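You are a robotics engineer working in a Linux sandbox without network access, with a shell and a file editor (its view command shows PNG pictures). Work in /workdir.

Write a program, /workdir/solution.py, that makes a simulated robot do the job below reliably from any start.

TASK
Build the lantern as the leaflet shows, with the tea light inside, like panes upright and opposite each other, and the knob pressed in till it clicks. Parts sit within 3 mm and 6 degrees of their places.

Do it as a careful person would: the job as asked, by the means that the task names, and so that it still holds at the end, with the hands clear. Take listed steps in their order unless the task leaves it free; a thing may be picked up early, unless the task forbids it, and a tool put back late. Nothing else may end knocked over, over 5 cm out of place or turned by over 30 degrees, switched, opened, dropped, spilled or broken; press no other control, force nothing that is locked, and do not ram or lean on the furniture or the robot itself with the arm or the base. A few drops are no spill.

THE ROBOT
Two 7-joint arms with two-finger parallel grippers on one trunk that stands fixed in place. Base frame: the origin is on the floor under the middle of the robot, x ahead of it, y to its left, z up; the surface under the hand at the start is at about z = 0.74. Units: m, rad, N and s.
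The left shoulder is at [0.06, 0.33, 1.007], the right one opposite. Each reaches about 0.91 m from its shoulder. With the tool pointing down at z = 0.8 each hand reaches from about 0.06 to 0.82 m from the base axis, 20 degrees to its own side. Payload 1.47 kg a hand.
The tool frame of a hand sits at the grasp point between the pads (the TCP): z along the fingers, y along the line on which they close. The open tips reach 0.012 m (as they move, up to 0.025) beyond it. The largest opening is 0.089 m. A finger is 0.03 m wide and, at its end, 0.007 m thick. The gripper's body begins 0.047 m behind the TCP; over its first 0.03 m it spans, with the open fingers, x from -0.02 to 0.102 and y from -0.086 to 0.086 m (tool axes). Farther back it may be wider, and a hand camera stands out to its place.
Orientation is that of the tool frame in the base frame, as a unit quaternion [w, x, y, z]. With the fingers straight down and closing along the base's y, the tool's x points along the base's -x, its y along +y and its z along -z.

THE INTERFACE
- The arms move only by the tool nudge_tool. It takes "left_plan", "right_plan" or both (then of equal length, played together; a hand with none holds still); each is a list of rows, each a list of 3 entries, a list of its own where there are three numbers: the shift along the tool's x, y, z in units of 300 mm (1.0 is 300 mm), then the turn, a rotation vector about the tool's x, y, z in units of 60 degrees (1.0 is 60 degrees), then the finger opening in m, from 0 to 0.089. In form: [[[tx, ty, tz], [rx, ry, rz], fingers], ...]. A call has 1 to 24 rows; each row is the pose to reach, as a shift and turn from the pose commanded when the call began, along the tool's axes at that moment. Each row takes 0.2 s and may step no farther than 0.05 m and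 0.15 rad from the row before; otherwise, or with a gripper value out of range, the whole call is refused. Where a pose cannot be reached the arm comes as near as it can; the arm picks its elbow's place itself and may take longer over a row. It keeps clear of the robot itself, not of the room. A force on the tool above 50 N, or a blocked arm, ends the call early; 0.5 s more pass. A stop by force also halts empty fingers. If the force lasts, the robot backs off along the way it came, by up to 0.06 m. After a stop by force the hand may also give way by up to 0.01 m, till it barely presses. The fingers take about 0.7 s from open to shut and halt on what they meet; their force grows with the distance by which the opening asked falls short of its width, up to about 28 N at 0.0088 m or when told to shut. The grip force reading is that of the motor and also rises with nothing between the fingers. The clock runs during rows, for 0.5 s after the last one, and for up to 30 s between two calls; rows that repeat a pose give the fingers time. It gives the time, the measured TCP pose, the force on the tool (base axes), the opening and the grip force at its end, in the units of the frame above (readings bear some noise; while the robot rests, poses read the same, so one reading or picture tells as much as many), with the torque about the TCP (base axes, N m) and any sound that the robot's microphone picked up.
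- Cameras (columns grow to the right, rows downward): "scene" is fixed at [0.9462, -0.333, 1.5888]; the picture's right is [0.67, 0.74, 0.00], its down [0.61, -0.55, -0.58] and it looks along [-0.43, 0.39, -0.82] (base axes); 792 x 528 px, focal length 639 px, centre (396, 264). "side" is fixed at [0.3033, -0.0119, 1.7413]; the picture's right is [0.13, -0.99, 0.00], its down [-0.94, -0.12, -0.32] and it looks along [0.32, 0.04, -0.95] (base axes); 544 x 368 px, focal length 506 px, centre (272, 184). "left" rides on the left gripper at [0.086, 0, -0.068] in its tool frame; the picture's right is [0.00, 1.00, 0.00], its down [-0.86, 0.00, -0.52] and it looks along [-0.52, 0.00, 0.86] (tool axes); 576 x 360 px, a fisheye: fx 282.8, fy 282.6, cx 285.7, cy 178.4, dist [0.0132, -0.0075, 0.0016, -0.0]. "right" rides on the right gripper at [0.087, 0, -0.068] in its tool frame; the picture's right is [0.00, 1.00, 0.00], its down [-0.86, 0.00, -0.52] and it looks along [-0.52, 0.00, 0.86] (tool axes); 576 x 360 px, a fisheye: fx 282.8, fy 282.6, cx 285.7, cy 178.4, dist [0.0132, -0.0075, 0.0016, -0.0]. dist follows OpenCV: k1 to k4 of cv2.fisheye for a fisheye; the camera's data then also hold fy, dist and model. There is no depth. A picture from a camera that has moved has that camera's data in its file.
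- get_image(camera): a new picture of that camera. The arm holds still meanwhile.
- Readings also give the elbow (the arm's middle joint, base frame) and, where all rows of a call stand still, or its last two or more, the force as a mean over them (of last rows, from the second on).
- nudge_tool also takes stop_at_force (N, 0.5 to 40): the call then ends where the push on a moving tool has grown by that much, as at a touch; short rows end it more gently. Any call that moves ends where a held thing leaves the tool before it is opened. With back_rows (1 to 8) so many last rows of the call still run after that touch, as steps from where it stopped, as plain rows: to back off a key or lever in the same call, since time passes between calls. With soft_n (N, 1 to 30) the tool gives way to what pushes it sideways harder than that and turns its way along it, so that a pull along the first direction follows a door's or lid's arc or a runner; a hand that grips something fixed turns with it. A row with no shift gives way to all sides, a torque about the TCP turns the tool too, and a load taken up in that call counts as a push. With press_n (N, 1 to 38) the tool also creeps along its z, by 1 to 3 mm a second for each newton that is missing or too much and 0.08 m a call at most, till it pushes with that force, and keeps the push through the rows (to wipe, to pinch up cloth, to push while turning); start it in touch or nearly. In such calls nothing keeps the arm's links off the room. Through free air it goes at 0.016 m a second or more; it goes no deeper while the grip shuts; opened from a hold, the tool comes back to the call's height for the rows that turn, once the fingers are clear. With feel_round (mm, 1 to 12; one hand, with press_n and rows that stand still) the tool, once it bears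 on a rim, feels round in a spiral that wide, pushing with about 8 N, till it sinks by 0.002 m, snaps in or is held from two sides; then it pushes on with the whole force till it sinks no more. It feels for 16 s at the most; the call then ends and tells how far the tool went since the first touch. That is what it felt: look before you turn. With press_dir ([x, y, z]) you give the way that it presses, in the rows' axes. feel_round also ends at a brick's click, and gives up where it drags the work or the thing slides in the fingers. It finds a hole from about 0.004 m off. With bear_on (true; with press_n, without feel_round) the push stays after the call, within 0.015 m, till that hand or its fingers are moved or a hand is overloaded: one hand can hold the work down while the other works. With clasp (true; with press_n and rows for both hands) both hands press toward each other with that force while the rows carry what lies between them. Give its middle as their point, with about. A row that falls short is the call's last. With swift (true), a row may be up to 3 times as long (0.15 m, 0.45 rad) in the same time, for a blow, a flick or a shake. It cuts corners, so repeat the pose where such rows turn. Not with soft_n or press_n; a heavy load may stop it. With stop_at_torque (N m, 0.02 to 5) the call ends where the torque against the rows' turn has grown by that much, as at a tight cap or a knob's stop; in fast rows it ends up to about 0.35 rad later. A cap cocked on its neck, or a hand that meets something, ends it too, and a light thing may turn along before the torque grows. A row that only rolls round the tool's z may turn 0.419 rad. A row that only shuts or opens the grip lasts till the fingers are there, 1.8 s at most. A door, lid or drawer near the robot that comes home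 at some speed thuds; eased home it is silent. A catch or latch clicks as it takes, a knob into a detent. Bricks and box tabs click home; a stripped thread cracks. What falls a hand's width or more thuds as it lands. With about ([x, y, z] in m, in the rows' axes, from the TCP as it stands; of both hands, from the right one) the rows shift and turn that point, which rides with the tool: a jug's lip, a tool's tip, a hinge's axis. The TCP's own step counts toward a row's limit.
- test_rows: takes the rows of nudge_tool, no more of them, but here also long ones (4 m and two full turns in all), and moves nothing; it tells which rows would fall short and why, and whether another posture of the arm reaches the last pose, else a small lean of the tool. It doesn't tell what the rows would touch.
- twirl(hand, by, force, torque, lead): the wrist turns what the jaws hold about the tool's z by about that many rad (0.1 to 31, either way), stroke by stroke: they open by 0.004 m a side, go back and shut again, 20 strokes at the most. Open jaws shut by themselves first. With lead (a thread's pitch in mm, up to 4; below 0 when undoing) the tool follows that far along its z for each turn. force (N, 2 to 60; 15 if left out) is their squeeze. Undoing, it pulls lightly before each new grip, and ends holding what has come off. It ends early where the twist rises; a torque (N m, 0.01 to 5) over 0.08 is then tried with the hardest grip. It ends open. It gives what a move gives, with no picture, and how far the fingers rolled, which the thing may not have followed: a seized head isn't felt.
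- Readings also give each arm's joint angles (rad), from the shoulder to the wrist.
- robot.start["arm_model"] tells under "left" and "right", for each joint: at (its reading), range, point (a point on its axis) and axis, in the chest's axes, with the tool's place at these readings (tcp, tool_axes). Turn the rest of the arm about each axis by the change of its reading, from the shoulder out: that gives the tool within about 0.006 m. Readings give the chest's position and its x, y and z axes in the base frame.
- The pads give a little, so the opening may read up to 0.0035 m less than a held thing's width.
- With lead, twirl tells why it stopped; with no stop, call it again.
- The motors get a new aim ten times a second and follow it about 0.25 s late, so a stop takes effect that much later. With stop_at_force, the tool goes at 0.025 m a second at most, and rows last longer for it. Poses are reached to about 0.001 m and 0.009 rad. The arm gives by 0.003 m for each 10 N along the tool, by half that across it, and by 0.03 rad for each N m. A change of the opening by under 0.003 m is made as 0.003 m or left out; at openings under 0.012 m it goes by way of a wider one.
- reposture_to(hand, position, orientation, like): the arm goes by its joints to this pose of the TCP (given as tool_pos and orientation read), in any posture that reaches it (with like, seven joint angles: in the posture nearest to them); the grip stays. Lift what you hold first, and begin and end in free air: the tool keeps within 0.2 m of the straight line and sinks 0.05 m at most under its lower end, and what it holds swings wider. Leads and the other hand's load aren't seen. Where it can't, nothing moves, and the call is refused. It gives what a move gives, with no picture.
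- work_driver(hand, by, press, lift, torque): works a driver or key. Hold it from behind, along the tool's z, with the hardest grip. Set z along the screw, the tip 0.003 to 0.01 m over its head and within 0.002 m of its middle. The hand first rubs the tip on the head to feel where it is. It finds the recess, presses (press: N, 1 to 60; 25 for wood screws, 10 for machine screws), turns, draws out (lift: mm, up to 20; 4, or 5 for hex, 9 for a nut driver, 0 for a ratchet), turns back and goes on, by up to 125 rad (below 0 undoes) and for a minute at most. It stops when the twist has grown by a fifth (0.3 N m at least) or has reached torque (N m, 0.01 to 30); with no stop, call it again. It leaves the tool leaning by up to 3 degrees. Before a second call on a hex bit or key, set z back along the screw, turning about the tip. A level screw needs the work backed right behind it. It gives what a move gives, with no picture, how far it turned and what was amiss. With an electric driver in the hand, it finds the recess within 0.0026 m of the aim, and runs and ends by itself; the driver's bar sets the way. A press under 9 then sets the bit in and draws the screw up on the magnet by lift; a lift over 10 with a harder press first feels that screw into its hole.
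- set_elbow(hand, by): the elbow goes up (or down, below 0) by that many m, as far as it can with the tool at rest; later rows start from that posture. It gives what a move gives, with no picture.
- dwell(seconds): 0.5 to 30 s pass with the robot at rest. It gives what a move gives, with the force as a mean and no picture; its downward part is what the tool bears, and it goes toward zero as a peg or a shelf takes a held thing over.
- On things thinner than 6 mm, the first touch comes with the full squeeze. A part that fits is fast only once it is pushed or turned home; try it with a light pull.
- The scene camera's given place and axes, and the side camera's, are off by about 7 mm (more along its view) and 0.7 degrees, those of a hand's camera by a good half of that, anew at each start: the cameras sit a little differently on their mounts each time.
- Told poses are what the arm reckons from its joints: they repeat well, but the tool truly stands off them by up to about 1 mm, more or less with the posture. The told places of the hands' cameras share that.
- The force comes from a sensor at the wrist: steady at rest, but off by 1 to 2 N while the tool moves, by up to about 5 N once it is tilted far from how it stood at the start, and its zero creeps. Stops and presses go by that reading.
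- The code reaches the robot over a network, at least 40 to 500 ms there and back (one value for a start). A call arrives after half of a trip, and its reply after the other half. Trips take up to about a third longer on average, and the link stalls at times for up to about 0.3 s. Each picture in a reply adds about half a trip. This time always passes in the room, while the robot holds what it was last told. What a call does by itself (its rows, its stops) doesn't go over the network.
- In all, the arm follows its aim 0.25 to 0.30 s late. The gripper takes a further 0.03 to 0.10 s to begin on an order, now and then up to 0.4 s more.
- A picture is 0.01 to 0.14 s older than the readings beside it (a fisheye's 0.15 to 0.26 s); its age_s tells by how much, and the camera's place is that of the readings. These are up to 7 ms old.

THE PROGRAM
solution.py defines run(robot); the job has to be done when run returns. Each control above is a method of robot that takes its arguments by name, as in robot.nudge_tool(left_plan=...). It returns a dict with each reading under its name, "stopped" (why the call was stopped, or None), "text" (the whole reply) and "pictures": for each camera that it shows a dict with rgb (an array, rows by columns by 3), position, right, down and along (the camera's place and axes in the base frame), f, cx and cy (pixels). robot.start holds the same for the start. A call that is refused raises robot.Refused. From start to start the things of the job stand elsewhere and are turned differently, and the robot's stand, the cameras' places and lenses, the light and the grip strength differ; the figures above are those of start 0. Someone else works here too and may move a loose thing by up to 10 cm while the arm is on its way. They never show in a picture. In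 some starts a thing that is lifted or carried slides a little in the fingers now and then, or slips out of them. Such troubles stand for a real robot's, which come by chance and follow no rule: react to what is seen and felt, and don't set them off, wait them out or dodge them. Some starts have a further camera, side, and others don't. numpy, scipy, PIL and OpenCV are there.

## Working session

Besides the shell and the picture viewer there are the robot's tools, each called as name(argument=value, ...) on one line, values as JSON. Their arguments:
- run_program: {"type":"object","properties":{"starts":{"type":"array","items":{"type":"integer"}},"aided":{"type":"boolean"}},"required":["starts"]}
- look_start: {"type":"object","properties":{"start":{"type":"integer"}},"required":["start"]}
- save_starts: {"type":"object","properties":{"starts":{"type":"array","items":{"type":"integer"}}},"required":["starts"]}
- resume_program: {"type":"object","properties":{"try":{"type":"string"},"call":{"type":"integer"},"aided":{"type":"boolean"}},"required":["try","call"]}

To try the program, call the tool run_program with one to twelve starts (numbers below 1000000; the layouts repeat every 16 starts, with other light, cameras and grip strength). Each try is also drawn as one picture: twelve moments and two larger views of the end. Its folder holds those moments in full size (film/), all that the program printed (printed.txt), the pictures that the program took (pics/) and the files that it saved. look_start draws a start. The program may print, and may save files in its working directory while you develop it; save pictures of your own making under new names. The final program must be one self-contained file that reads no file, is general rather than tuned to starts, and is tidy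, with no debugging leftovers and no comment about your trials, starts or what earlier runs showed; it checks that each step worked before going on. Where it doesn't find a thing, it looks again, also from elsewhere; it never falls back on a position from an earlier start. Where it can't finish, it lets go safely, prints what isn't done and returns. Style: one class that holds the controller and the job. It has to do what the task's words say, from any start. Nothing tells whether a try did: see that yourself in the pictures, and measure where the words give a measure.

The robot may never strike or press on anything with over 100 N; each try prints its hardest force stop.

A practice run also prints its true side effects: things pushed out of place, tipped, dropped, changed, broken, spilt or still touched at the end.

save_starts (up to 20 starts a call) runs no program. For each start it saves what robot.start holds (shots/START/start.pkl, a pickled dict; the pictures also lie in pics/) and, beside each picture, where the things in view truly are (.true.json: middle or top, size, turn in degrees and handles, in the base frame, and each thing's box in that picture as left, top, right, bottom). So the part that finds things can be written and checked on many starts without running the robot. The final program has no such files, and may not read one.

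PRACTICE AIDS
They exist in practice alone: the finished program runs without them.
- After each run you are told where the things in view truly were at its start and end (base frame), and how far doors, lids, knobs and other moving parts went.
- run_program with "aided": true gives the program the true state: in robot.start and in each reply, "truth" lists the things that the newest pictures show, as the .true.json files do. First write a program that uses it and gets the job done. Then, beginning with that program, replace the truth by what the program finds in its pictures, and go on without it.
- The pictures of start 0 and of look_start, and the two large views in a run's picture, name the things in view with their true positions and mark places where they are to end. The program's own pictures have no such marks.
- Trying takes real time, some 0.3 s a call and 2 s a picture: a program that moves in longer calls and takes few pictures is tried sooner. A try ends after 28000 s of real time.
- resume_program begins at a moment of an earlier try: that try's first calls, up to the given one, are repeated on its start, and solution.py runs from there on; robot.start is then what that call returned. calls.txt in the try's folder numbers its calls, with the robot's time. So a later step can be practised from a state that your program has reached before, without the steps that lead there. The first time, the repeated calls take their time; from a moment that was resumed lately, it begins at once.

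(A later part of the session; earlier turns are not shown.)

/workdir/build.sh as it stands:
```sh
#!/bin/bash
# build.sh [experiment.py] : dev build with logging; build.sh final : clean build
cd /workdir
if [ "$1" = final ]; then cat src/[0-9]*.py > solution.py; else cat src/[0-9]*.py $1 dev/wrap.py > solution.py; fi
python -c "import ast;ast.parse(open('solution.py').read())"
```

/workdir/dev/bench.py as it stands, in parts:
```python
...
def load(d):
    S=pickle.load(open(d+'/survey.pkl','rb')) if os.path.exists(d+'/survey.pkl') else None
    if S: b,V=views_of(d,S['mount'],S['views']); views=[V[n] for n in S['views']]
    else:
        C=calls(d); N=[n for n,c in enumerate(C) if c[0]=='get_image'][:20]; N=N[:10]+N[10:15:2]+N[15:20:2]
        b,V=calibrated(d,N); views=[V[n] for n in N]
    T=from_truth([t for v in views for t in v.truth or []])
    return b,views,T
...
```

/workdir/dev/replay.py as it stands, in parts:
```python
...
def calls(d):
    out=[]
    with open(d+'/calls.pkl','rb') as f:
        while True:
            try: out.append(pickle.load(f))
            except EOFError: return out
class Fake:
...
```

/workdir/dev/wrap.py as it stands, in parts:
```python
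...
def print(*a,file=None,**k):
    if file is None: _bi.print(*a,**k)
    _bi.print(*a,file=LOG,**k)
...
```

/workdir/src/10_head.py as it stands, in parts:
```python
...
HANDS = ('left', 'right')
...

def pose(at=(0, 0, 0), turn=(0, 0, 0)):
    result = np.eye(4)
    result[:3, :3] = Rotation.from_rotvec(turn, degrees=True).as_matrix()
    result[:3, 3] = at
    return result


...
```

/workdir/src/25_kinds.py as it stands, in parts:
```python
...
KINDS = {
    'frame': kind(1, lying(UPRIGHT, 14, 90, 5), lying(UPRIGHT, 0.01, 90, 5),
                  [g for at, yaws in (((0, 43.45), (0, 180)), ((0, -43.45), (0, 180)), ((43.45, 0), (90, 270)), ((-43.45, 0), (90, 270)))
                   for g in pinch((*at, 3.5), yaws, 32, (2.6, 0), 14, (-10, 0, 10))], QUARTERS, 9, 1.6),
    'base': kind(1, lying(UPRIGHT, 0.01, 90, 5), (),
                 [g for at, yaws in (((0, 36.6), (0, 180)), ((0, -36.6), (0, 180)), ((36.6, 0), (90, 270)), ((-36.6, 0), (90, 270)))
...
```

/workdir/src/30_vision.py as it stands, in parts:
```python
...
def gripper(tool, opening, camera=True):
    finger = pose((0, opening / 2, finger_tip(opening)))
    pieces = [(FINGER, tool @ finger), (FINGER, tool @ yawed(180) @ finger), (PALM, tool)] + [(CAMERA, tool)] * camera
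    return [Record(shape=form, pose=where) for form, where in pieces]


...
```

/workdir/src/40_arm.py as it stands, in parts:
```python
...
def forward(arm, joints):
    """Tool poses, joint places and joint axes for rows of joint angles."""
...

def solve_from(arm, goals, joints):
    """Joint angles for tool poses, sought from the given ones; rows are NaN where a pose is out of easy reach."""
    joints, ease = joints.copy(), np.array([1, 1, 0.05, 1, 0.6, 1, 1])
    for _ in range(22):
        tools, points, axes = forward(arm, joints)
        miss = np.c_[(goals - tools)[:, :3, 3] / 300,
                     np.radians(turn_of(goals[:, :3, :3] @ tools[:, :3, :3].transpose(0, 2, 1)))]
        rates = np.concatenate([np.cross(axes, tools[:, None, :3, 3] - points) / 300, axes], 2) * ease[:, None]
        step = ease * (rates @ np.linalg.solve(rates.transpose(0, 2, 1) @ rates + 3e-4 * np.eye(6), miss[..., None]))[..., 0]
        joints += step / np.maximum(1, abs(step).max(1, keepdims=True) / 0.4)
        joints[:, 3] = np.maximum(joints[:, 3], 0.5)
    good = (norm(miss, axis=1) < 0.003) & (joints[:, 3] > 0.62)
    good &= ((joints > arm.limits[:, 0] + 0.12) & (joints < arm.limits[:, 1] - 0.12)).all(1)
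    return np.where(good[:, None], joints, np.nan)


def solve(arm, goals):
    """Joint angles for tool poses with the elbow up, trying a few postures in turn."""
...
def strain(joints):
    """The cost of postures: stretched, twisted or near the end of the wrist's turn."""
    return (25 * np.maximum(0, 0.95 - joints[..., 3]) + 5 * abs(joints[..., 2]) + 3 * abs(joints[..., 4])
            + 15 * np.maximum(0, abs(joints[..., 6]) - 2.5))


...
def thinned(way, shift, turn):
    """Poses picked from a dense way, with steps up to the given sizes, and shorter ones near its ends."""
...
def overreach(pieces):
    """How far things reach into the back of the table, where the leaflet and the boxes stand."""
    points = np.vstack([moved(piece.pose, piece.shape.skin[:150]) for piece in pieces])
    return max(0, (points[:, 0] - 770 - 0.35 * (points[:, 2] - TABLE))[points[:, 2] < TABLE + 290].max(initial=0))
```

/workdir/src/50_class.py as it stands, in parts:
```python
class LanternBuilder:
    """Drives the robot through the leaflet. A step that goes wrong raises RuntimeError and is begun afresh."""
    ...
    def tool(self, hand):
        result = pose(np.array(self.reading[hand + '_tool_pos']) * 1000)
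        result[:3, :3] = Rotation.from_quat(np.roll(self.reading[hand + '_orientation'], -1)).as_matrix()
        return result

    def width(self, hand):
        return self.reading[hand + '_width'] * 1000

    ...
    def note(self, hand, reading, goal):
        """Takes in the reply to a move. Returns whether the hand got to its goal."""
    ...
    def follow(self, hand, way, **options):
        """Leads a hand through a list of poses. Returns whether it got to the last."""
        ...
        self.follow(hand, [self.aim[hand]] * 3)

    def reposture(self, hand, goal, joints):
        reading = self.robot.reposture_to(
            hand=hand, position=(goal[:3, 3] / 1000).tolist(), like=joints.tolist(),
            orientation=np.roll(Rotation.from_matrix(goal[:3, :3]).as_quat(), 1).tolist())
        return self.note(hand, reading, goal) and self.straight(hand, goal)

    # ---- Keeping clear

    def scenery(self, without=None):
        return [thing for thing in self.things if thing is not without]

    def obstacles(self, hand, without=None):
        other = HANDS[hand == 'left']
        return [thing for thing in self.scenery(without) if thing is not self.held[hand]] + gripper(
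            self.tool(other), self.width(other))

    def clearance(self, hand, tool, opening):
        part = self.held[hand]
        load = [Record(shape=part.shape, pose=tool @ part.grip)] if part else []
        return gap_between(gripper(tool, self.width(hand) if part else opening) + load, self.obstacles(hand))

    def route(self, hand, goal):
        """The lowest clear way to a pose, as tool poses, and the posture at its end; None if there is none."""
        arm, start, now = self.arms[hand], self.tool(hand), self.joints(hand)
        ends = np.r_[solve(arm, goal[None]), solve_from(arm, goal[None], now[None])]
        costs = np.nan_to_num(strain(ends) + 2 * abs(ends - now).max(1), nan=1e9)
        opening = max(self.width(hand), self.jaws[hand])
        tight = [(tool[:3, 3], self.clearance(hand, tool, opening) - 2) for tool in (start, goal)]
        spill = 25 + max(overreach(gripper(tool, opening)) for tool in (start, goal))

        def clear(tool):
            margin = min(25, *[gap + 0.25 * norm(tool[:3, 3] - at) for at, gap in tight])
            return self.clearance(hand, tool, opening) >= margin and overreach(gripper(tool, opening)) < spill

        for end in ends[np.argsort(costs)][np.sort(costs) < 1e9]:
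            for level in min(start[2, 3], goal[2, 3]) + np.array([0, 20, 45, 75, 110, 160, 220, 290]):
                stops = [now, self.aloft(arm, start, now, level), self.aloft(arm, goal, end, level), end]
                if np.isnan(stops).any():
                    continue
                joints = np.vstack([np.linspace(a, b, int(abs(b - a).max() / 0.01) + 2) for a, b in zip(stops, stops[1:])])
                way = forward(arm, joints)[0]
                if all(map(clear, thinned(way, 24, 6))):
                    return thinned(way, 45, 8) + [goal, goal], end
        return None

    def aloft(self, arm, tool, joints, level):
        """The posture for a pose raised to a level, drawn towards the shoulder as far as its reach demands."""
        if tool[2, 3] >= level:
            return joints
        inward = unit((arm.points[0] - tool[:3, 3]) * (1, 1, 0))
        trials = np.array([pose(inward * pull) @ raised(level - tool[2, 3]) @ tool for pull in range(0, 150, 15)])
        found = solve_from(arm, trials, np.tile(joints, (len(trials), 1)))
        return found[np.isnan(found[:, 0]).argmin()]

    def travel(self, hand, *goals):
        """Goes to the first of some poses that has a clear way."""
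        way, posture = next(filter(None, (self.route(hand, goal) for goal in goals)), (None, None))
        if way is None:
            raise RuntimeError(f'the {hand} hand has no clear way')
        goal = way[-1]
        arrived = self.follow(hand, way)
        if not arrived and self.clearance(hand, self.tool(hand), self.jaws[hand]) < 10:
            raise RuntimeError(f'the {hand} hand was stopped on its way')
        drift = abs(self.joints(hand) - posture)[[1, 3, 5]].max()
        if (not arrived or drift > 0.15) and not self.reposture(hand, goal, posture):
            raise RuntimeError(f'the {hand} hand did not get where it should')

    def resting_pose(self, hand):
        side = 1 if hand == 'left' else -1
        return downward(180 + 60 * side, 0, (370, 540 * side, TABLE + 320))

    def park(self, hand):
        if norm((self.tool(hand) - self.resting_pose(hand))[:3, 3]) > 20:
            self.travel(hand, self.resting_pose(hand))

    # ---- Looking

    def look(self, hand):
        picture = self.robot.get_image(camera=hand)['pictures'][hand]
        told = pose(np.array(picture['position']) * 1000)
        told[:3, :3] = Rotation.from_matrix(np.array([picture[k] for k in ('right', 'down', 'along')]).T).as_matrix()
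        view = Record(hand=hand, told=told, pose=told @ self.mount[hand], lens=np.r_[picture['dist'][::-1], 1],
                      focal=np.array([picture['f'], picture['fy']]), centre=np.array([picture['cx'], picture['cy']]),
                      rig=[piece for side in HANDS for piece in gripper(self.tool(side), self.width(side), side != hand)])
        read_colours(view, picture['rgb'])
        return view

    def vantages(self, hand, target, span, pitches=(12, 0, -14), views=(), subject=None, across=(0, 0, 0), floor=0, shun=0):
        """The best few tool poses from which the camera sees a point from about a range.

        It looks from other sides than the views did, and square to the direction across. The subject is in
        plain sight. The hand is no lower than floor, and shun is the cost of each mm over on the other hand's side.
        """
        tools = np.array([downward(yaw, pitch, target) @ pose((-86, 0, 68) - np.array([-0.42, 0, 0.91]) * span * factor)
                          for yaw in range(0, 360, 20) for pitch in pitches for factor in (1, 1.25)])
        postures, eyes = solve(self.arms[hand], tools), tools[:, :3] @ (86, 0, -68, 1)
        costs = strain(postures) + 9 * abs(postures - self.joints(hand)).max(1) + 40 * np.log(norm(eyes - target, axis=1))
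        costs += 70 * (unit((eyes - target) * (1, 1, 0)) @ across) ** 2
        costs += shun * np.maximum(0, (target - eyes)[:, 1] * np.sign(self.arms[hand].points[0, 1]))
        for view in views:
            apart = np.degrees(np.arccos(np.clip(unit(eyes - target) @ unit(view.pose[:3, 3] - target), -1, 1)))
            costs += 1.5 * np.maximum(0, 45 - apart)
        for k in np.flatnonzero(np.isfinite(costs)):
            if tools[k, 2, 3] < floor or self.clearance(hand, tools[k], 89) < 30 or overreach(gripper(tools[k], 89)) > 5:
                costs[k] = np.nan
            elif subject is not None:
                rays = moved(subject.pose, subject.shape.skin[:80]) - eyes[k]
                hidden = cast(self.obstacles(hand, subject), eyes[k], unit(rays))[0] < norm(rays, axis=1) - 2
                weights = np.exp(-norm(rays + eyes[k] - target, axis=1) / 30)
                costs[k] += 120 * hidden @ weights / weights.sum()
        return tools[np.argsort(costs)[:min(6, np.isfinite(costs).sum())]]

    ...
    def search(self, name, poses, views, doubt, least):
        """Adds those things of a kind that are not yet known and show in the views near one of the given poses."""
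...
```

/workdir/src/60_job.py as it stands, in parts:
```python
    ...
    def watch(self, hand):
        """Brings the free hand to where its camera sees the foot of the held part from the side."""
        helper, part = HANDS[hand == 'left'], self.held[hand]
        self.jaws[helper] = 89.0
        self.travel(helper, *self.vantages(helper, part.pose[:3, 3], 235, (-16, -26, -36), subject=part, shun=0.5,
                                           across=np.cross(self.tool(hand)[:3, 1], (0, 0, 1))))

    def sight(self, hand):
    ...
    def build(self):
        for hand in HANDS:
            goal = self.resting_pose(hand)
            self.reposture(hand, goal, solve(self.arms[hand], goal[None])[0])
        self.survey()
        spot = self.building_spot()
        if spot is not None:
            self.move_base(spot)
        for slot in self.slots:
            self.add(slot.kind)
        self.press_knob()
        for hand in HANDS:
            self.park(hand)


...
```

View /workdir/runs/014_start48/film.png

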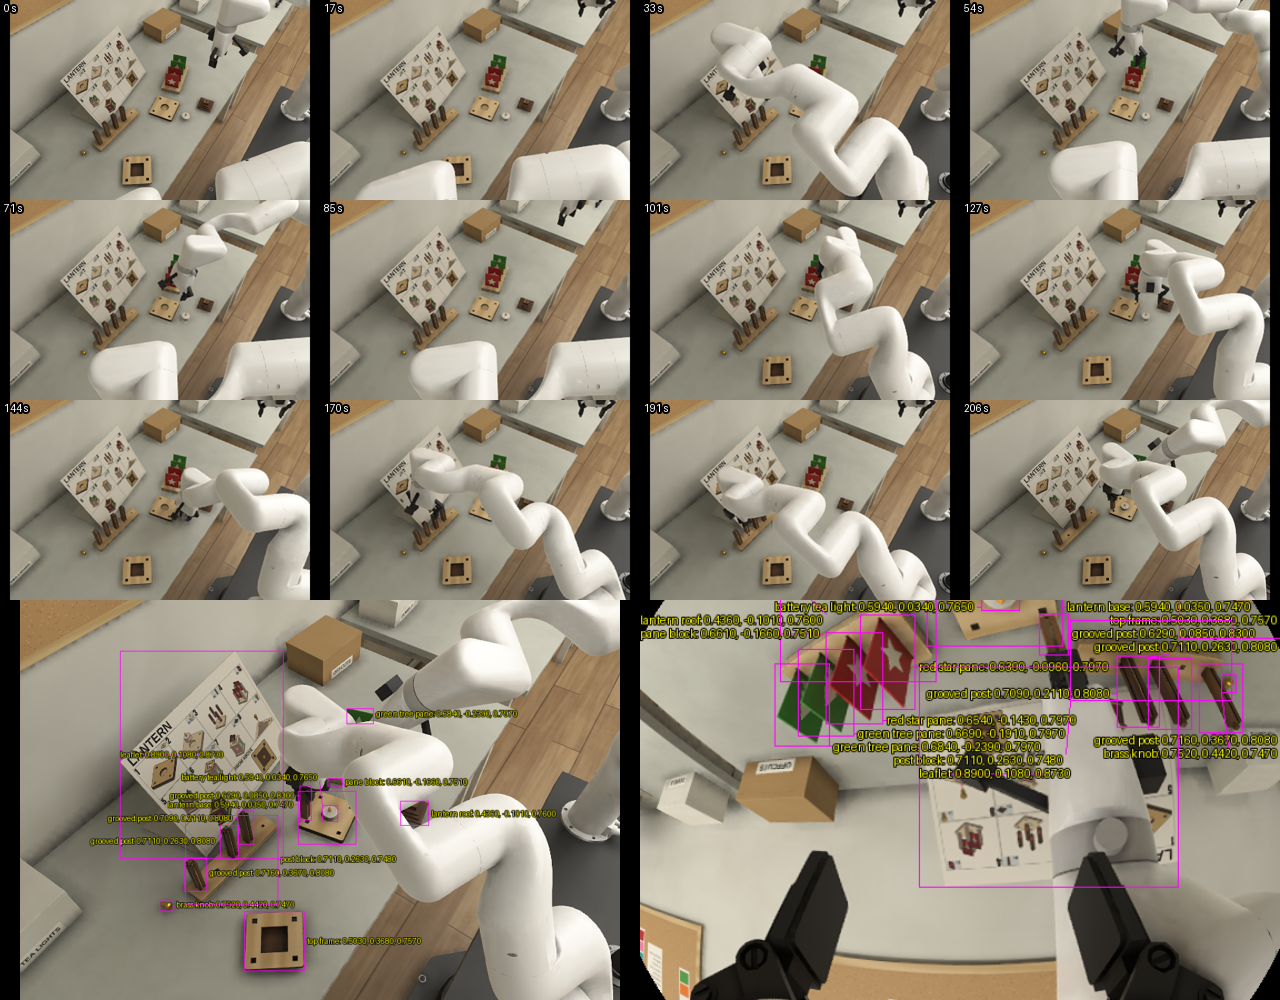

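```bash
cd /workdir && cat > dev/t8.py <<'E'
from replay import *
S=pickle.load(open('runs/014_start37/state_105.pkl','rb')); b=LanternBuilder.__new__(LanternBuilder); b.__dict__.update(S)
for h in HANDS:
    t,p,a=forward(b.arms[h],b.joints(h)[None]); print(h,b.joints(h),'\n',np.c_[p[0],a[0]],'\n',t[0],b.reading[h+'_elbow'], b.arms[h].limits.T)
h='right'; arm=b.arms[h]; start=b.tool(h); now=b.joints(h); goal=b.resting_pose(h)
ends=np.r_[solve(arm,goal[None]),solve_from(arm,goal[None],now[None])]; print(ends)
print(b.clearance(h,start,89),b.clearance(h,goal,89))
for end in ends:
    for level in min(start[2,3],goal[2,3])+np.array([0,20,45,75,110,160,220,290]):
        stops=[now,b.aloft(arm,start,now,level),b.aloft(arm,goal,end,level),end]
        if np.isnan(stops).any(): print(level,'nan',np.isnan(stops).any(1)); continue
        joints=np.vstack([np.linspace(a,c,int(abs(c-a).max()/0.01)+2) for a,c in zip(stops,stops[1:])]); way=thinned(forward(arm,joints)[0],24,6)
        print(level,[round(b.clearance(h,t,89)) for t in way],max(overreach(gripper(t,89)) for t in way))
E
python dev/t8.py; grep -h "reposture\|out of reach" runs/01[1-4]*/log.txt | grep -v "^#[13] " | cut -c1-260
```

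```text
left [ 0.89  0.43 -0.48  1.74  0.23  1.02  1.77] 
 [[  59.97  330.02 1007.1     0.      0.     -1.  ]
 [  59.97  330.02 1007.1     0.77    0.63    0.  ]
 [ 138.03  234.34 1272.81   -0.27    0.33   -0.91]
 [ 183.57  217.05 1253.26    0.42    0.89    0.2 ]
 [ 492.8    94.98 1140.25   -0.81    0.27    0.52]
 [ 492.8    94.98 1140.25    0.32    0.95   -0.  ]
 [ 565.29   70.6  1043.62   -0.      0.      1.  ]] 
 [[  0.12   0.99   0.   565.96]
 [  0.99  -0.12  -0.    70.13]
 [ -0.     0.    -1.   893.82]
 [  0.     0.     0.     1.  ]] [0.1839, 0.2168, 1.2529] [[-3.05 -2.02 -3.05 -0.05 -3.05 -1.66 -3.05]
 [ 3.05  2.06  3.05  3.16  3.05  3.11  3.05]]
right [ 1.01  0.12 -0.04  2.19 -0.9   0.66 -1.48] 
 [[  60.23 -329.98 1007.1     0.      0.      1.  ]
 [  60.23 -329.98 1007.1    -0.85    0.53    0.  ]
 [  78.12 -301.56 1298.19    0.06    0.1     0.99]
 [ 107.58 -258.5  1292.15   -0.83    0.56   -0.  ]
 [ 280.53   -6.58 1119.1     0.42    0.61   -0.67]
 [ 280.53   -6.58 1119.1    -0.81   -0.09   -0.58]
 [ 331.73   69.3  1036.61    0.59    0.     -0.81]] 
 [[ -0.81  -0.     0.59 419.55]
 [  0.     1.     0.    69.59]
 [ -0.59   0.    -0.81 915.26]
 [  0.     0.     0.     1.  ]] [0.1069, -0.2577, 1.2921] [[-3.05 -2.02 -3.05 -0.05 -3.05 -1.66 -3.05]
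 [ 3.05  2.06  3.05  3.16  3.05  3.11  3.05]]
[[-0.6  -0.36 -0.    2.13  0.    1.37  0.45]
 [  nan   nan   nan   nan   nan   nan   nan]]
30.0 30.0
914.5 [30, 30, 15, 9, 7, -2, -1, -4, -1, 11, 24, 30, 30, 29, 30, 30, 30, 30, 30, 30, 30, 30, 30, 30, 30, 30, 30, 30, 30, 30, 30, 30, 30, 30, 30, 30, 30, 30, 30, 30, 30, 30, 30, 30, 30, 30] 0
934.5 [30, 30, 23, 15, 7, 4, 0, 2, -3, 2, 15, 30, 30, 28, 30, 30, 30, 30, 30, 30, 30, 30, 30, 30, 30, 30, 30, 30, 30, 30, 30, 30, 30, 30, 30, 30, 30, 30, 30, 30, 30, 30, 30, 30, 30, 30] 0
959.5 [30, 30, 30, 30, 18, 7, 8, 2, 2, 5, 7, 12, 27, 30, 29, 30, 30, 30, 30, 30, 30, 30, 30, 30, 30, 30, 30, 30, 30, 30, 30, 30, 30, 30, 30, 30, 30, 30, 30, 30, 30, 30, 30, 30, 30] 0
989.5 [30, 30, 30, 30, 27, 15, 7, 7, 7, 8, 15, 27, 30, 30, 30, 30, 30, 30, 30, 30, 30, 30, 30, 30, 30, 30, 30, 30, 30, 30, 30, 30, 30, 30, 30, 30, 30, 30, 30, 30, 30, 30, 30, 30, 30, 30] 0
1024.5 [30, 30, 30, 30, 30, 30, 26, 13, 8, 11, 9, 13, 18, 27, 30, 30, 30, 30, 30, 30, 30, 30, 30, 30, 30, 30, 30, 30, 30, 30, 30, 30, 30, 30, 30, 30, 30, 30, 30, 30, 30, 30, 30, 30, 30, 30, 30, 30, 30] 0
1074.5 [30, 30, 30, 30, 30, 30, 30, 30, 30, 20, 16, 15, 11, 12, 17, 24, 30, 30, 30, 30, 30, 30, 30, 30, 30, 30, 30, 30, 30, 30, 30, 30, 30, 30, 30, 30, 30, 30, 30, 30, 30, 30, 30, 30, 30, 30, 30, 30, 30, 30, 30, 30, 30, 30] 0
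1134.5 [30, 30, 30, 30, 30, 30, 30, 30, 30, 30, 30, 30, 21, 16, 13, 14, 11, 15, 20, 28, 30, 30, 30, 30, 30, 30, 30, 30, 30, 30, 30, 30, 30, 30, 30, 30, 30, 30, 30, 30, 30, 30, 30, 30, 30, 30, 30, 30, 30, 30, 30, 30, 30, 30, 30, 30, 30, 30, 30, 30] 0
1204.5 [30, 30, 30, 30, 30, 30, 29, 30, 30, 30, 30, 30, 30, 30, 30, 29, 21, 18, 23, 29, 30, 30, 30, 30, 30, 30, 30, 30, 30, 30, 30, 30, 30, 30, 30, 30, 30, 30, 30, 30, 30, 30, 30, 30, 30, 30, 30, 30, 30, 30, 30, 30, 30, 30, 30, 30, 30, 30, 30, 30, 30, 30] 0
914.5 nan [False False  True  True]
934.5 nan [False False  True  True]
959.5 nan [False False  True  True]
989.5 nan [False False  True  True]
1024.5 nan [False False  True  True]
#32 t=80.6 reposture_to right n=0 {} p=[631.8   7.3 928. ] w=88.8 F=[0.1, -0.2, -0.1]  
#46 t=117.4 reposture_to left n=0 {} p=[629.6 -43.8 926.6] w=88.8 F=[-0.4, 0.0, -0.4]  
#108 t=274.9 reposture_to right n=0 {} p=[ 353.4 -245.4  940.4] w=88.8 F=[-0.6, 0.1, -0.1]  
#43 t=113.8 reposture_to left n=0 {} p=[421.  -95.4 927.2] w=88.9 F=[0.2, 0.5, -0.2]  
#62 t=170.8 nudge_tool right n=22 {} p=[ 345.8  -39.7 1168.7] w=88.9 F=[-0.6, 0.0, 0.4]  ['right hand out of reach, approached as far as the arm can: row 11 (row 11: the arm would meet the other arm; short by 0.011 m and 0.017 rad)']
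#63 t=173.0 reposture_to right n=0 {} p=[333.2 -46.4 906.4] w=88.9 F=[-0.4, -0.3, -0.1]  
#78 t=193.7 nudge_tool right n=24 {} p=[ 364.9  -28.4 1059.1] w=88.9 F=[-0.4, -0.2, -0.1]  ['right hand out of reach, approached as far as the arm can: row 5 (row 5: the arm would meet the other arm; short by 0.021 m and 0.0 rad)']
#79 t=197.2 reposture_to right n=0 {} p=[ 369.9 -540.4 1059.7] w=88.9 F=[0.0, -0.2, -0.4]  
#84 t=211.9 reposture_to left n=0 {} p=[615.7 512.4 911. ] w=88.9 F=[0.3, 0.3, 0.3]  
#175 t=389.0 reposture_to left n=0 {} p=[ 454.6 -100.7  875.4] w=17.9 F=[-0.1, 0.0, -0.1]  
#32 t=81.4 reposture_to right n=0 {} p=[630.6   7.9 927.5] w=88.8 F=[-0.1, -0.1, 0.0]  
#46 t=118.9 reposture_to left n=0 {} p=[630.  -43.6 926.5] w=88.8 F=[-0.4, 0.1, -0.4]  
#43 t=114.9 reposture_to left n=0 {} p=[421.1 -94.9 927.1] w=88.9 F=[0.2, 0.4, -0.1]  
#34 t=79.0 reposture_to right n=0 {} p=[395.4 199.1 943.7] w=88.8 F=[0.5, -0.1, 0.3]  
#27 t=64.5 reposture_to right n=0 {} p=[504.4  66.1 959.8] w=88.7 F=[0.3, 0.0, -0.2]  
#45 t=106.5 reposture_to left n=0 {} p=[461.7 -15.1 927.7] w=88.7 F=[0.6, 0.2, -0.3]  
#27 t=75.5 reposture_to right n=0 {} p=[497.4  41.1 959.5] w=89.0 F=[0.0, 0.1, 0.2]  
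#44 t=122.4 reposture_to left n=0 {} p=[459.1 -42.8 928.4] w=89.0 F=[0.0, 0.5, 0.1]  
#27 t=72.9 reposture_to right n=0 {} p=[548.4  12.7 959.1] w=88.8 F=[0.0, -0.2, 0.0]  
#40 t=103.9 reposture_to right n=0 {} p=[ 370.2 -539.9 1059.7] w=88.8 F=[1.1, 0.3, 0.4]  
#47 t=122.7 reposture_to left n=0 {} p=[494.6 -75.4 927.1] w=88.8 F=[-0.1, -0.1, -0.8]  
#27 t=71.0 reposture_to right n=0 {} p=[540.   64.5 958.6] w=89.0 F=[-0.2, -0.2, -0.6]  
#46 t=122.1 reposture_to left n=0 {} p=[501.8 -22.8 927.3] w=89.0 F=[0.3, -0.3, 0.2]  
#43 t=99.2 reposture_to left n=0 {} p=[ 492.1 -118.5  927.4] w=88.8 F=[0.3, 0.4, -0.3]  
#27 t=61.9 reposture_to right n=0 {} p=[478.9  94.2 959.3] w=88.7 F=[0.1, 0.1, -0.2]  
#44 t=110.3 reposture_to left n=0 {} p=[389.9 -90.7 927.6] w=88.8 F=[0.3, 0.0, 0.0]  
#34 t=87.4 reposture_to right n=0 {} p=[455.8 104.5 943.7] w=88.8 F=[0.4, -0.6, -0.2]  
#36 t=90.3 reposture_to right n=0 {} p=[594.5  37.7 943.3] w=88.8 F=[0.0, -0.1, 0.1]  
#34 t=86.2 reposture_to right n=0 {} p=[468.2 199.8 943.9] w=88.8 F=[0.1, 0.0, 0.3]  
#34 t=76.6 reposture_to right n=0 {} p=[513.6  65.3 943.3] w=88.8 F=[0.0, 0.3, 0.0]  
#46 t=101.9 reposture_to left n=0 {} p=[535.9 -13.8 927.6] w=88.8 F=[0.5, -0.2, 0.2]  
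#27 t=64.6 reposture_to right n=0 {} p=[504.3  65.7 959. ] w=88.7 F=[0.1, -0.1, -0.1]  
#45 t=107.0 reposture_to left n=0 {} p=[461.9 -15.5 927. ] w=88.7 F=[0.5, 0.1, -0.2]  
#94 t=225.4 nudge_tool right n=24 {} p=[ 433.6   48.3 1204.6] w=88.7 F=[0.1, -0.3, -0.5]  ['right hand out of reach, approached as far as the arm can: row 12 (row 12: the arm would meet the other arm; short by 0.008 m and 0.035 rad)']
#95 t=227.7 reposture_to right n=0 {} p=[418.4  68.9 914.7] w=88.7 F=[-0.1, -0.5, -0.2]  
#34 t=76.5 reposture_to right n=0 {} p=[513.2  64.6 943.3] w=88.8 F=[0.0, 0.3, -0.1]  
#46 t=102.4 reposture_to left n=0 {} p=[535.9 -13.5 926.3] w=88.8 F=[0.3, 0.0, 0.0]  
#88 t=204.2 nudge_tool right n=24 {} p=[ 486.9   76.9 1200.2] w=88.8 F=[0.2, 0.3, 0.0]  ['right hand out of reach, approached as far as the arm can: row 13 (row 13: the arm would meet the other arm; short by 0.038 m and 0.052 rad)']
#89 t=205.7 reposture_to right n=0 {} p=[ 510.9   13.2 1075.2] w=88.8 F=[-0.3, 1.7, -7.4] stopped (right hand): the force on the tool passed its limit at 165 N (the readings are fr ['the left wrist leant on something, up to 14 N', 'stops so far: 1, the hardest
numpy/linalg/_linalg.py:2431: RuntimeWarning: invalid value encountered in det
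  r = _umath_linalg.det(a, signature=signature)
Traceback (most recent call last):
  File "/workdir/dev/t8.py", line 10, in <module>
    stops=[now,b.aloft(arm,start,now,level),b.aloft(arm,goal,end,level),end]
                                            ~~~~~~~^^^^^^^^^^^^^^^^^^^^
  File "core", line 732, in aloft
  File "core", line 543, in solve_from
  File "core", line 42, in turn_of
    if nofix: v.pose=v.told.copy()
           ^^^^^^^^^^^^^^^^^^^^^^^
  File "scipy/spatial/transform/_rotation.pyx", line 1159, in scipy.spatial.transform._rotation.Rotation.from_matrix
numpy.linalg.LinAlgError: SVD did not converge
```

View /workdir/runs/014_start37/film/11_240s.png

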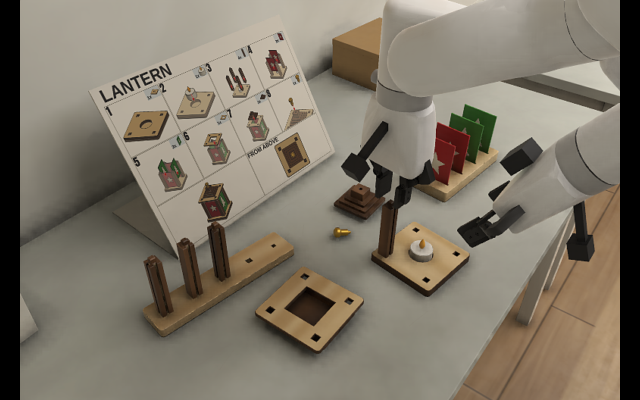

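```bash
cd /workdir && cat > dev/t8.py <<'E'
from replay import *
import re
def limbs(arm,joints):
    tools,points,axes=forward(arm,joints); T=tools
    knots=np.stack([points[:,0],points[:,2],points[:,3],points[:,4]+342*axes[:,4],points[:,4],points[:,6]+97*axes[:,6],points[:,6],T[:,:3]@(0,0,-80,1),T[:,:3]@(86,0,-75,1),T[:,:3,3]],1)
    mix=np.linspace(0,9,46); i=np.minimum(mix.astype(int),8); f=(mix-i)[None,:,None]
    return knots[:,i]*(1-f)+knots[:,i+1]*f,mix
for d in ['011_start3','011_start10','012_start3','012_start10','014_start37','014_start48']:
    C=calls('runs/'+d); b=LanternBuilder(Fake(C[0][2]))
    for n,(name,kw,r) in enumerate(C):
        if isinstance(r,str) or 'left_tool_pos' not in r: continue
        m=re.search(r'row (\d+): the arm would meet',r['text'])
        if m:
            h='left' if 'left_plan' in kw else 'right'; o=HANDS[h=='left']; q=b.joints(h)[None]; A,mix=limbs(b.arms[o],b.joints(o)[None]); out=[]
            for row in kw[h+'_plan']:
                g=b.tool(h)@pose(np.array(row[0])*300,np.array(row[1])*60); q2=solve_from(b.arms[h],g[None],q)
                if np.isnan(q2).any(): break
                q=q2; B,_=limbs(b.arms[h],q); D=norm(A[0][:,None]-B[0][None],axis=2); i,j=np.unravel_index(D.argmin(),D.shape); out.append(f'{D.min():.0f}({mix[i]:.1f},{mix[j]:.1f})')
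            k=int(m.group(1)); print(d,n,k,out[max(0,k-4):k+1])
        b.reading=r
E
python dev/t8.py; for s in 16 17 18 19 20 21 22 23; do echo "== $s"; head -c 900 runs/006_start$s/printed.txt | tail -c 700; done 2>/dev/null | head -90
```

```text
011_start3 62 11 ['143(3.6,8.6)', '135(3.6,8.8)', '124(3.6,9.0)', '79(3.2,2.8)', '49(3.4,2.8)']
011_start3 78 5 ['134(6.4,9.0)', '102(3.6,3.4)', '62(3.6,3.4)', '19(3.4,3.4)', '42(3.2,2.8)']
014_start37 94 12 ['96(3.6,8.0)', '91(3.6,8.2)', '83(3.6,8.4)', '71(3.6,8.6)', '36(3.8,9.0)']
014_start48 88 13 ['114(3.6,8.2)', '100(3.8,9.0)', '82(3.8,9.0)', '49(3.8,9.0)', '51(3.8,9.0)']
== 16
left 0 t 100.8 [-0. -1. 47.] 0 0 w 0.0181 None
left 1 t 103.7 [-0. -0. 48.] 0 0 w 0.0181 None
left 2 t 107.0 [-0. -0. 48.] 0 0 w 0.0181 None
left 3 t 110.2 [ 0. -1. 47.] 0 0 w 0.0181 None
left 4 t 113.1 [-1. -0. 48.] 0 0 w 0.0181 None
left 5 t 117.0 [ 0. -1. 47.] 0 0 w 0.0181 None
left 6 t 120.1 [-0. -1. 47.] 0 0 w 0.0181 None
right 0 t 138.1 [ 1.  2. 56.] 0 0 w 0.0027 None
right 1 t 140.7 [ 1.  2. 56.] 0 0 w 0.0027 None
right 2 t 144.1 [ 0.  1. 56.] 0 0 w 0.0027 None
right 3 t 147.2 [ 1.  1. 56.] 0 0 w 0.0027 None
right 4 t 150.1 [ 1.  2. 56.] 0 0 w 0.0027 None
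right 5 t 154.0 [ 2.  1. 56.] 0 0 w 0.0027 None
right 6 t 158.0 [ 1.  1. 56.] 0 0 w 0.0027 None
== 17
 211.] 0 0 w 0.0 stopped in row 5 (left hand): the held thing left the tool; the commanded pose is now the measured one
left 2 t 100.0 [ -24. -128.  212.] 0 0 w 0.0 None
left 3 t 102.9 [-44. -48. 263.] 82 82 w 0.0 None
left 4 t 105.4 [128. -14. 212.] 0 85 w 0.0 None
left 5 t 108.3 [ 52. -41. 263.] 82 77 w 0.0 None
left 6 t 111.2 [127. -14. 213.] 0 85 w 0.0 None
right 0 t 127.8 [ 0.  1. 56.] 0 0 w 0.0029 None
right 1 t 130.8 [ 0.  1. 55.] 0 0 w 0.0029 None
right 2 t 133.8 [ 0. -0. 54.] 0 0 w 0.0029 None
right 3 t 136.8 [ 0.  0. 55.] 0 0 w 0.0029 None
right 4 t 138.9 [ 0. -0. 55.] 0 0 w 0.0029 None
right 5 t 141.7 [-1.  0. 54.] 0 0 w 0.0029 None
right 6 t 144.6 [-0. -0. 55.] 0 0 w 0.0029 None
== 18
left 0 t 94.3 [-1.  1. 48.] 0 0 w 0.018 None
left 1 t 97.0 [-1. -0. 48.] 0 0 w 0.018 None
left 2 t 99.8 [-1. -0. 47.] 0 0 w 0.018 None
left 3 t 102.7 [-1.  0. 48.] 0 0 w 0.018 None
left 4 t 105.3 [-1.  0. 48.] 0 0 w 0.018 None
left 5 t 109.0 [-1.  0. 49.] 0 0 w 0.018 None
left 6 t 111.9 [-1. -0. 48.] 0 0 w 0.018 None
right 0 t 127.1 [ 0.  0. 56.] 0 0 w 0.0029 None
right 1 t 128.4 [ 0.  0. 56.] 0 0 w 0.0029 None
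right 2 t 131.3 [ 0.  0. 57.] 0 0 w 0.0029 None
right 3 t 134.2 [ 0.  0. 56.] 0 0 w 0.0029 None
right 4 t 136.9 [ 0.  0. 56.] 0 0 w 0.0029 None
right 5 t 140.6 [ 1. -0. 56.] 0 0 w 0.0029 None
right 6 t 143.5 [ 0.  0. 56.] 0 0 w 0.0029 None
== 19
0 w 0.018 None
left 4 t 130.6 [-0.  0. 49.] 0 0 w 0.018 None
STOP stopped in row 9 (left hand): the held thing left the tool; the commanded pose is now the measured one
left 5 t 134.1 [ 36.  54. 271.] 90 32 w 0.0 stopped in row 9 (left hand): the held thing left the tool; the commanded pose is now the measured one
left 6 t 137.6 [105. -54. 211.] 0 30 w 0.0 None
right 0 t 156.8 [-1.  0. 56.] 0 0 w 0.0028 None
right 1 t 159.4 [-0. -0. 59.] 0 0 w 0.0028 None
right 2 t 163.0 [-1.  1. 60.] 0 0 w 0.0028 None
right 3 t 166.6 [-1.  1. 60.] 0 0 w 0.0028 None
right 4 t 169.7 [-1. -0. 66.] 0 0 w 0.0028 None
right 5 t 173.2 [-1. -0. 65.] 0 0 w 0.0028 None
right 6 t 176.8 [-1. -0. 66.] 0 0 w 0.0028 None
== 20
left 0 t 80.9 [ 0. -0. 48.] 0 0 w 0.018 None
left 1 t 83.4 [ 0.  0. 48.] 0 0 w 0.018 None
left 2 t 85.8 [ 1. -0. 47.] 0 0 w 0.018 None
left 3 t 88.3 [ 0.  0. 47.] 0 0 w 0.018 None
left 4 t 89.6 [ 1.  0. 47.] 0 0 w 0.018 None
left 5 t 92.0 [-0. -0. 47.] 0 0 w 0.018 None
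left 6 t 94.5 [-0. -0. 48.] 0 0 w 0.018 None
right 0 t 108.2 [-0. -0. 55.] 0 0 w 0.0029 None
right 1 t 109.8 [-0.  1. 55.] 0 0 w 0.0029 None
right 2 t 112.3 [-1.  0. 55.] 0 0 w 0.0029 None
right 3 t 114.7 [-0.  0. 55.] 0 0 w 0.0029 None
right 4 t 116.8 [-0.  1. 56.] 0 0 w 0.0029 None
right 5 t 119.5 [-0. -0. 55.] 0 0 w 0.0029 None
right 6 t 121.9 [-1.  1. 56.] 0 0 w 0.0029 None
== 21
left 0 t 83.5 [ 0.  0. 47.] 0 0 w 0.018 None
left 1 t 85.4 [ 0. -0. 47.] 0 0 w 0.018 None
left 2 t 87.9 [ 0.  0. 47.] 0 0 w 0.018 None
left 3 t 90.4 [-0. -0. 47.] 0 0 w 0.018 None
left 4 t 92.6 [ 1. -0. 47.] 0 0 w 0.018 None
left 5 t 95.9 [ 1.  0. 47.] 0 0 w 0.018 None
left 6 t 98.4 [ 0. -1. 48.] 0 0 w 0.018 None
right 0 t 113.6 [ 1. -0. 55.] 0 0 w 0.0027 None
right 1 t 115.5 [-0. -0. 57.] 0 0 w 0.0027 None
right 2 t 118.0 [-0.  0. 56.] 0 0 w 0.0027 None
right 3 t 120.5 [-0. -0. 56.] 0 0 w 0.0027 None
right 4 t 122.9 [-0. -0. 56.] 0 0 w 0.0027 None
right 5 t 126.2 [ 1.  0. 56.] 0 0 w 0.0027 None
right 6 t 129.5 [-0. -1. 55.] 0 0 w 0.0027 None
== 22
left 0 t 103.5 [ 1. -0. 47.] 0 0 w 0.018 None
left 1 t 105.5 [ 1.  0. 48.] 0 0 w 0.018 None
```

```bash
cd /workdir && python - <<'E'
p='src/40_arm.py'; s=open(p).read()
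s=s.replace('''def solve_from(''','''def limbs(arm, joints):
    """For rows of joint angles: balls (x, y, z, radius) that fill the arm, the hand and its camera."""
    tools, points, axes = forward(arm, joints)
    knots = np.stack([points[:, 0], points[:, 2], points[:, 3], points[:, 4] + 342 * axes[:, 4], points[:, 4],
                      points[:, 6] + 97 * axes[:, 6], points[:, 6], tools[:, :3] @ (0, 0, -90, 1),
                      tools[:, :3] @ (86, 0, -75, 1), tools[:, :3, 3]], 1)
    radii = np.broadcast_to(np.array([85, 85, 85, 75, 75, 70, 55, 55, 35, 25])[:, None], (len(joints), 10, 1))
    return ndimage.zoom(np.concatenate([knots, radii], 2), (1, 4.6, 1), order=1)


def solve_from(''',1)
open(p,'w').write(s)
p='src/50_class.py'; s=open(p).read()
old=s[s.index("    def route("):s.index("    def aloft(")]
new='''    def elbow_room(self, hand, joints, drop=0):
        """For rows of joint angles: the gap to the other arm, also when that has sunk by drop."""
        other = HANDS[hand == 'left']
        theirs = limbs(self.arms[other], self.joints(other)[None])[0]
        theirs, own = np.vstack([theirs - (0, 0, drop * share, 0) for share in (0, 0.5, 1)]), limbs(self.arms[hand], joints)[:, :, None]
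        return (norm(own[..., :3] - theirs[:, :3], axis=-1) - own[..., 3] - theirs[:, 3]).min((1, 2))

    def route(self, hand, goal):
        """The lowest clear way to a pose, as tool poses; None if there is none."""
        arm, start, now = self.arms[hand], self.tool(hand), self.joints(hand)
        ends = np.r_[solve(arm, goal[None]), solve_from(arm, goal[None], now[None])]
        costs = np.nan_to_num(strain(ends) + 2 * abs(ends - now).max(1), nan=1e9)
        opening = max(self.width(hand), self.jaws[hand])
        tight = [(tool[:3, 3], self.clearance(hand, tool, opening) - 2) for tool in (start, goal)]
        spill = 25 + max(overreach(gripper(tool, opening)) for tool in (start, goal))
        room = min(5, self.elbow_room(hand, now[None])[0] - 5)

        def clear(tool):
            margin = min(25, *[gap + 0.25 * norm(tool[:3, 3] - at) for at, gap in tight])
            return self.clearance(hand, tool, opening) >= margin and overreach(gripper(tool, opening)) < spill

        for end in ends[np.argsort(costs)][np.sort(costs) < 1e9]:
            for level in min(start[2, 3], goal[2, 3]) + np.array([0, 20, 45, 75, 110, 160, 220, 290]):
                stops = [now, self.aloft(arm, start, now, level), self.aloft(arm, goal, end, level), end]
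                if np.isnan(stops).any():
                    continue
                joints = np.vstack([np.linspace(a, b, int(abs(b - a).max() / 0.01) + 2) for a, b in zip(stops, stops[1:])])
                way = forward(arm, joints)[0]
                if self.elbow_room(hand, joints[::4]).min() > room and all(map(clear, thinned(way, 24, 6))):
                    return thinned(way, 45, 8) + [goal, goal]
        return None

'''
s=s.replace(old,new)
old=s[s.index("    def travel("):s.index("    def resting_pose(")]
new='''    def travel(self, hand, *goals):
        """Goes to the first of some poses that has a clear way."""
        for _ in range(3):
            way = next(filter(None, (self.route(hand, goal) for goal in goals)), None)
            if way is None:
                raise RuntimeError(f'the {hand} hand has no clear way')
            if self.follow(hand, way):
                return
            if self.reading['stopped']:
                break
        raise RuntimeError(f'the {hand} hand was held up on its way')

'''
s=s.replace(old,new)
old=s[s.index("    def reposture("):s.index("    # ---- Keeping clear")]
s=s.replace(old,'')
old=s[s.index("    def park("):s.index("    # ---- Looking")]
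new='''    def park(self, hand):
        if norm((self.tool(hand) - self.resting_pose(hand))[:3, 3]) > 20:
            if self.route(hand, self.resting_pose(hand)) is None:
                self.travel(other_hand(hand), self.resting_pose(other_hand(hand)))
            self.travel(hand, self.resting_pose(hand))

    def unfold(self, hand):
        """Takes an arm that is high above the table to its resting pose, with the elbow up and the wrist untwisted."""
        goal = self.resting_pose(hand)
        self.note(hand, self.robot.reposture_to(
            hand=hand, position=(goal[:3, 3] / 1000).tolist(), like=solve(self.arms[hand], goal[None])[0].tolist(),
            orientation=np.roll(Rotation.from_matrix(goal[:3, :3]).as_quat(), 1).tolist()), goal)

'''
s=s.replace(old,new)
s=s.replace("floor=0, shun=0):","floor=0, drop=0):")
s=s.replace("The hand is no lower than floor, and shun is the cost of each mm over on the other hand's side.","The hand is no lower than floor, and leaves the other hand room to sink by drop.")
s=s.replace('''        costs += shun * np.maximum(0, (target - eyes)[:, 1] * np.sign(self.arms[hand].points[0, 1]))
''','''        room = self.elbow_room(hand, np.nan_to_num(postures), drop)
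        costs += np.where(room < 15, np.nan, 0.7 * np.maximum(0, 70 - room))
''')
s=s.replace("HANDS[hand == 'left']","other_hand(hand)")
open(p,'w').write(s)
p='src/10_head.py'; s=open(p).read()
s=s.replace('''def pose(at=''','''def other_hand(hand):
    return HANDS[hand == 'left']


def pose(at=''',1); open(p,'w').write(s)
p='src/60_job.py'; s=open(p).read()
s=s.replace("HANDS[hand == 'left']","other_hand(hand)")
s=s.replace('''subject=part, shun=0.5,
''','''subject=part,
                                           drop=KINDS[part.kind].depth + 14,
''')
s=s.replace('''            goal = self.resting_pose(hand)
            self.reposture(hand, goal, solve(self.arms[hand], goal[None])[0])
''','''            self.unfold(hand)
''')
open(p,'w').write(s)
E
cat > dev/t8.py <<'E'
from replay import *
S=pickle.load(open('runs/014_start37/state_105.pkl','rb')); b=LanternBuilder.__new__(LanternBuilder); b.__dict__.update(S)
print(limbs(b.arms['left'],b.joints('left')[None])[0][::5])
print(b.elbow_room('right',b.joints('right')[None]))
E
python dev/t8.py; ./build.sh
```

```text
[[  59.97  330.02 1007.1    85.  ]
 [ 138.03  234.34 1272.81   85.  ]
 [ 183.57  217.05 1253.26   85.  ]
 [ 215.41  187.68 1317.52   75.  ]
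 [ 492.8    94.98 1140.25   75.  ]
 [ 564.88   70.88 1140.62   70.  ]
 [ 565.29   70.6  1043.62   55.  ]
 [ 565.58   70.39  983.82   55.  ]
 [ 575.99  155.72  968.63   35.  ]
 [ 565.96   70.13  893.82   25.  ]]
[31.91]
```

run_program(starts=[48,37], aided=true)

```text
start 48: the program crashed; ended at 231 s after 103 calls; force stops 0; side effects: lantern post is still touched; picture: runs/015_start48/film.png
truly, at the start (base frame, m): lantern base middle [0.594, 0.035, 0.747], turned 102.0 degrees; grooved post middle [0.716, 0.367, 0.808], turned 87.0 degrees; grooved post middle [0.714, 0.315, 0.808], turned 177.0 degrees; grooved post middle [0.712, 0.263, 0.808], turned 87.0 degrees; grooved post middle [0.709, 0.211, 0.808], turned 177.0 degrees; battery tea light middle [0.479, 0.021, 0.76], turned -19.0 degrees; red star pane middle [0.639, -0.096, 0.797], turned 17.0 degrees; green tree pane middle [0.669, -0.191, 0.797], turned 17.0 degrees; red star pane middle [0.654, -0.143, 0.797], turned 17.0 degrees; green tree pane middle [0.684, -0.239, 0.797], turned 17.0 degrees; top frame middle [0.503, 0.368, 0.757], turned -52.0 degrees; lantern roof middle [0.436, -0.101, 0.76], turned 102.0 degrees; brass knob middle [0.752, 0.442, 0.747], turned 65.0 degrees; pane block middle [0.661, -0.166, 0.751], turned -73.0 degrees; frame rest middle [0.503, 0.368, 0.747], turned -52.0 degrees
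truly, at the end (base frame, m): lantern base middle [0.594, 0.035, 0.747], turned 102.0 degrees; grooved post middle [0.716, 0.367, 0.808], turned 87.0 degrees; grooved post middle [0.626, 0.085, 0.806], turned -168.0 degrees; grooved post middle [0.644, 0.003, 0.813], turned 102.0 degrees; grooved post middle [0.709, 0.211, 0.808], turned 177.0 degrees; battery tea light middle [0.593, 0.036, 0.765], turned 3.0 degrees; red star pane middle [0.639, -0.096, 0.797], turned 17.0 degrees; green tree pane middle [0.669, -0.191, 0.797], turned 17.0 degrees; red star pane middle [0.654, -0.143, 0.797], turned 17.0 degrees; green tree pane middle [0.684, -0.239, 0.797], turned 17.0 degrees; top frame middle [0.503, 0.368, 0.757], turned -52.0 degrees; lantern roof middle [0.436, -0.101, 0.76], turned 102.0 degrees; brass knob middle [0.752, 0.442, 0.747], turned 65.0 degrees; pane block middle [0.661, -0.166, 0.751], turned -73.0 degrees; leaflet middle [0.89, 0.108, 0.873], turned -81.0 degrees; post block middle [0.711, 0.263, 0.748], turned -93.0 degrees
height 1.3
placed tea light 0.74 [-0.5  0.8 -1.6]
grooves 90 1.0
height 1.5
placed post 0.86 [ 0.4 -0.2  1.3]
grooves 0 0.98
Traceback (most recent call last):
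  File "solution.py", line 1256, in run
    t=_tm.time(); r=_Rec(robot); _REC.append(r); _run(r); print('real',round(_tm.time()-t),'cpu',round(_tm.process_time()))
                                                 ~~~~^^^
  File "solution.py", line 1198, in run
    LanternBuilder(robot).build()
    ~~~~~~~~~~~~~~~~~~~~~~~~~~~^^
  File "solution.py", line 1191, in build
    self.add(slot.kind)
    ~~~~~~~~^^^^^^^^^^^
  File "solution.py", line 1262, in g
    return f(self,*a,**k)
  File "solution.py", line 1246, in g
    r=f(self,*a,**k)
  File "solution.py", line 1166, in add
    self.put(choice.hand, *ways[choice.goal])
    ~~~~~~~~^^^^^^^^^^^^^^^^^^^^^^^^^^^^^^^^^
  File "solution.py", line 1246, in g
    r=f(self,*a,**k)
  File "solution.py", line 1114, in put
    self.watch(hand)
    ~~~~~~~~~~^^^^^^
  File "solution.py", line 1072, in watch
    self.travel(helper, *self.vantages(helper, part.pose[:3, 3], 235, (-16, -26, -36), subject=part,
    ~~~~~~~~~~~^^^^^^^^^^^^^^^^^^^^^^^^^^^^^^^^^^^^^^^^^^^^^^^^^^^^^^^^^^^^^^^^^^^^^^^^^^^^^^^^^^^^^
  File "solution.py", line 756, in travel
    raise RuntimeError(f'the {hand} hand has no clear way')
RuntimeError: the right hand has no clear way

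start 37: the program crashed; ended at 113 s after 46 calls; force stops 0; side effects: none; picture: runs/015_start37/film.png
truly, at the start (base frame, m): lantern base middle [0.52, 0.033, 0.747], turned -7.0 degrees; grooved post middle [0.759, 0.376, 0.808], turned 81.0 degrees; grooved post middle [0.75, 0.325, 0.808], turned 171.0 degrees; grooved post middle [0.742, 0.274, 0.808], turned 81.0 degrees; grooved post middle [0.734, 0.223, 0.808], turned 171.0 degrees; battery tea light middle [0.475, 0.181, 0.76], turned -84.0 degrees; red star pane middle [0.605, -0.161, 0.797], turned -6.0 degrees; green tree pane middle [0.595, -0.26, 0.797], turned -6.0 degrees; red star pane middle [0.6, -0.211, 0.797], turned -6.0 degrees; green tree pane middle [0.59, -0.31, 0.797], turned -6.0 degrees; top frame middle [0.593, 0.239, 0.757], turned -89.0 degrees; lantern roof middle [0.681, -0.023, 0.76], turned -178.0 degrees; brass knob middle [0.658, 0.064, 0.747], turned -128.0 degrees; pane block middle [0.598, -0.234, 0.751], turned -96.0 degrees; frame rest middle [0.593, 0.239, 0.747], turned -89.0 degrees; post block middle [0.742, 0.274, 0.748], turned -99.0 degrees
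truly, at the end (base frame, m): lantern base middle [0.52, 0.033, 0.747], turned -7.0 degrees; grooved post middle [0.759, 0.376, 0.808], turned 81.0 degrees; grooved post middle [0.75, 0.325, 0.808], turned 171.0 degrees; grooved post middle [0.742, 0.274, 0.808], turned 81.0 degrees; grooved post middle [0.734, 0.223, 0.808], turned 171.0 degrees; battery tea light middle [0.475, 0.181, 0.76], turned -84.0 degrees; red star pane middle [0.605, -0.161, 0.797], turned -6.0 degrees; green tree pane middle [0.595, -0.26, 0.797], turned -6.0 degrees; red star pane middle [0.6, -0.211, 0.797], turned -6.0 degrees; green tree pane middle [0.59, -0.31, 0.797], turned -6.0 degrees; top frame middle [0.593, 0.239, 0.757], turned -89.0 degrees; lantern roof middle [0.681, -0.023, 0.76], turned -178.0 degrees; brass knob middle [0.658, 0.064, 0.747], turned -128.0 degrees; pane block middle [0.598, -0.234, 0.751], turned -96.0 degrees; frame rest middle [0.593, 0.239, 0.747], turned -89.0 degrees; leaflet middle [0.925, 0.071, 0.873], turned -92.0 degrees
Traceback (most recent call last):
  File "solution.py", line 1256, in run
    t=_tm.time(); r=_Rec(robot); _REC.append(r); _run(r); print('real',round(_tm.time()-t),'cpu',round(_tm.process_time()))
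                                                 ~~~~^^^
  File "solution.py", line 1198, in run
    LanternBuilder(robot).build()
    ~~~~~~~~~~~~~~~~~~~~~~~~~~~^^
  File "solution.py", line 1186, in build
    self.survey()
    ~~~~~~~~~~~^^
  File "solution.py", line 1246, in g
    r=f(self,*a,**k)
  File "solution.py", line 944, in survey
    self.calibrate(views)
    ~~~~~~~~~~~~~~^^^^^^^
  File "solution.py", line 1246, in g
    r=f(self,*a,**k)
  File "solution.py", line 932, in calibrate
    raise RuntimeError('the pictures of the base disagree')
RuntimeError: the pictures of the base disagree
```

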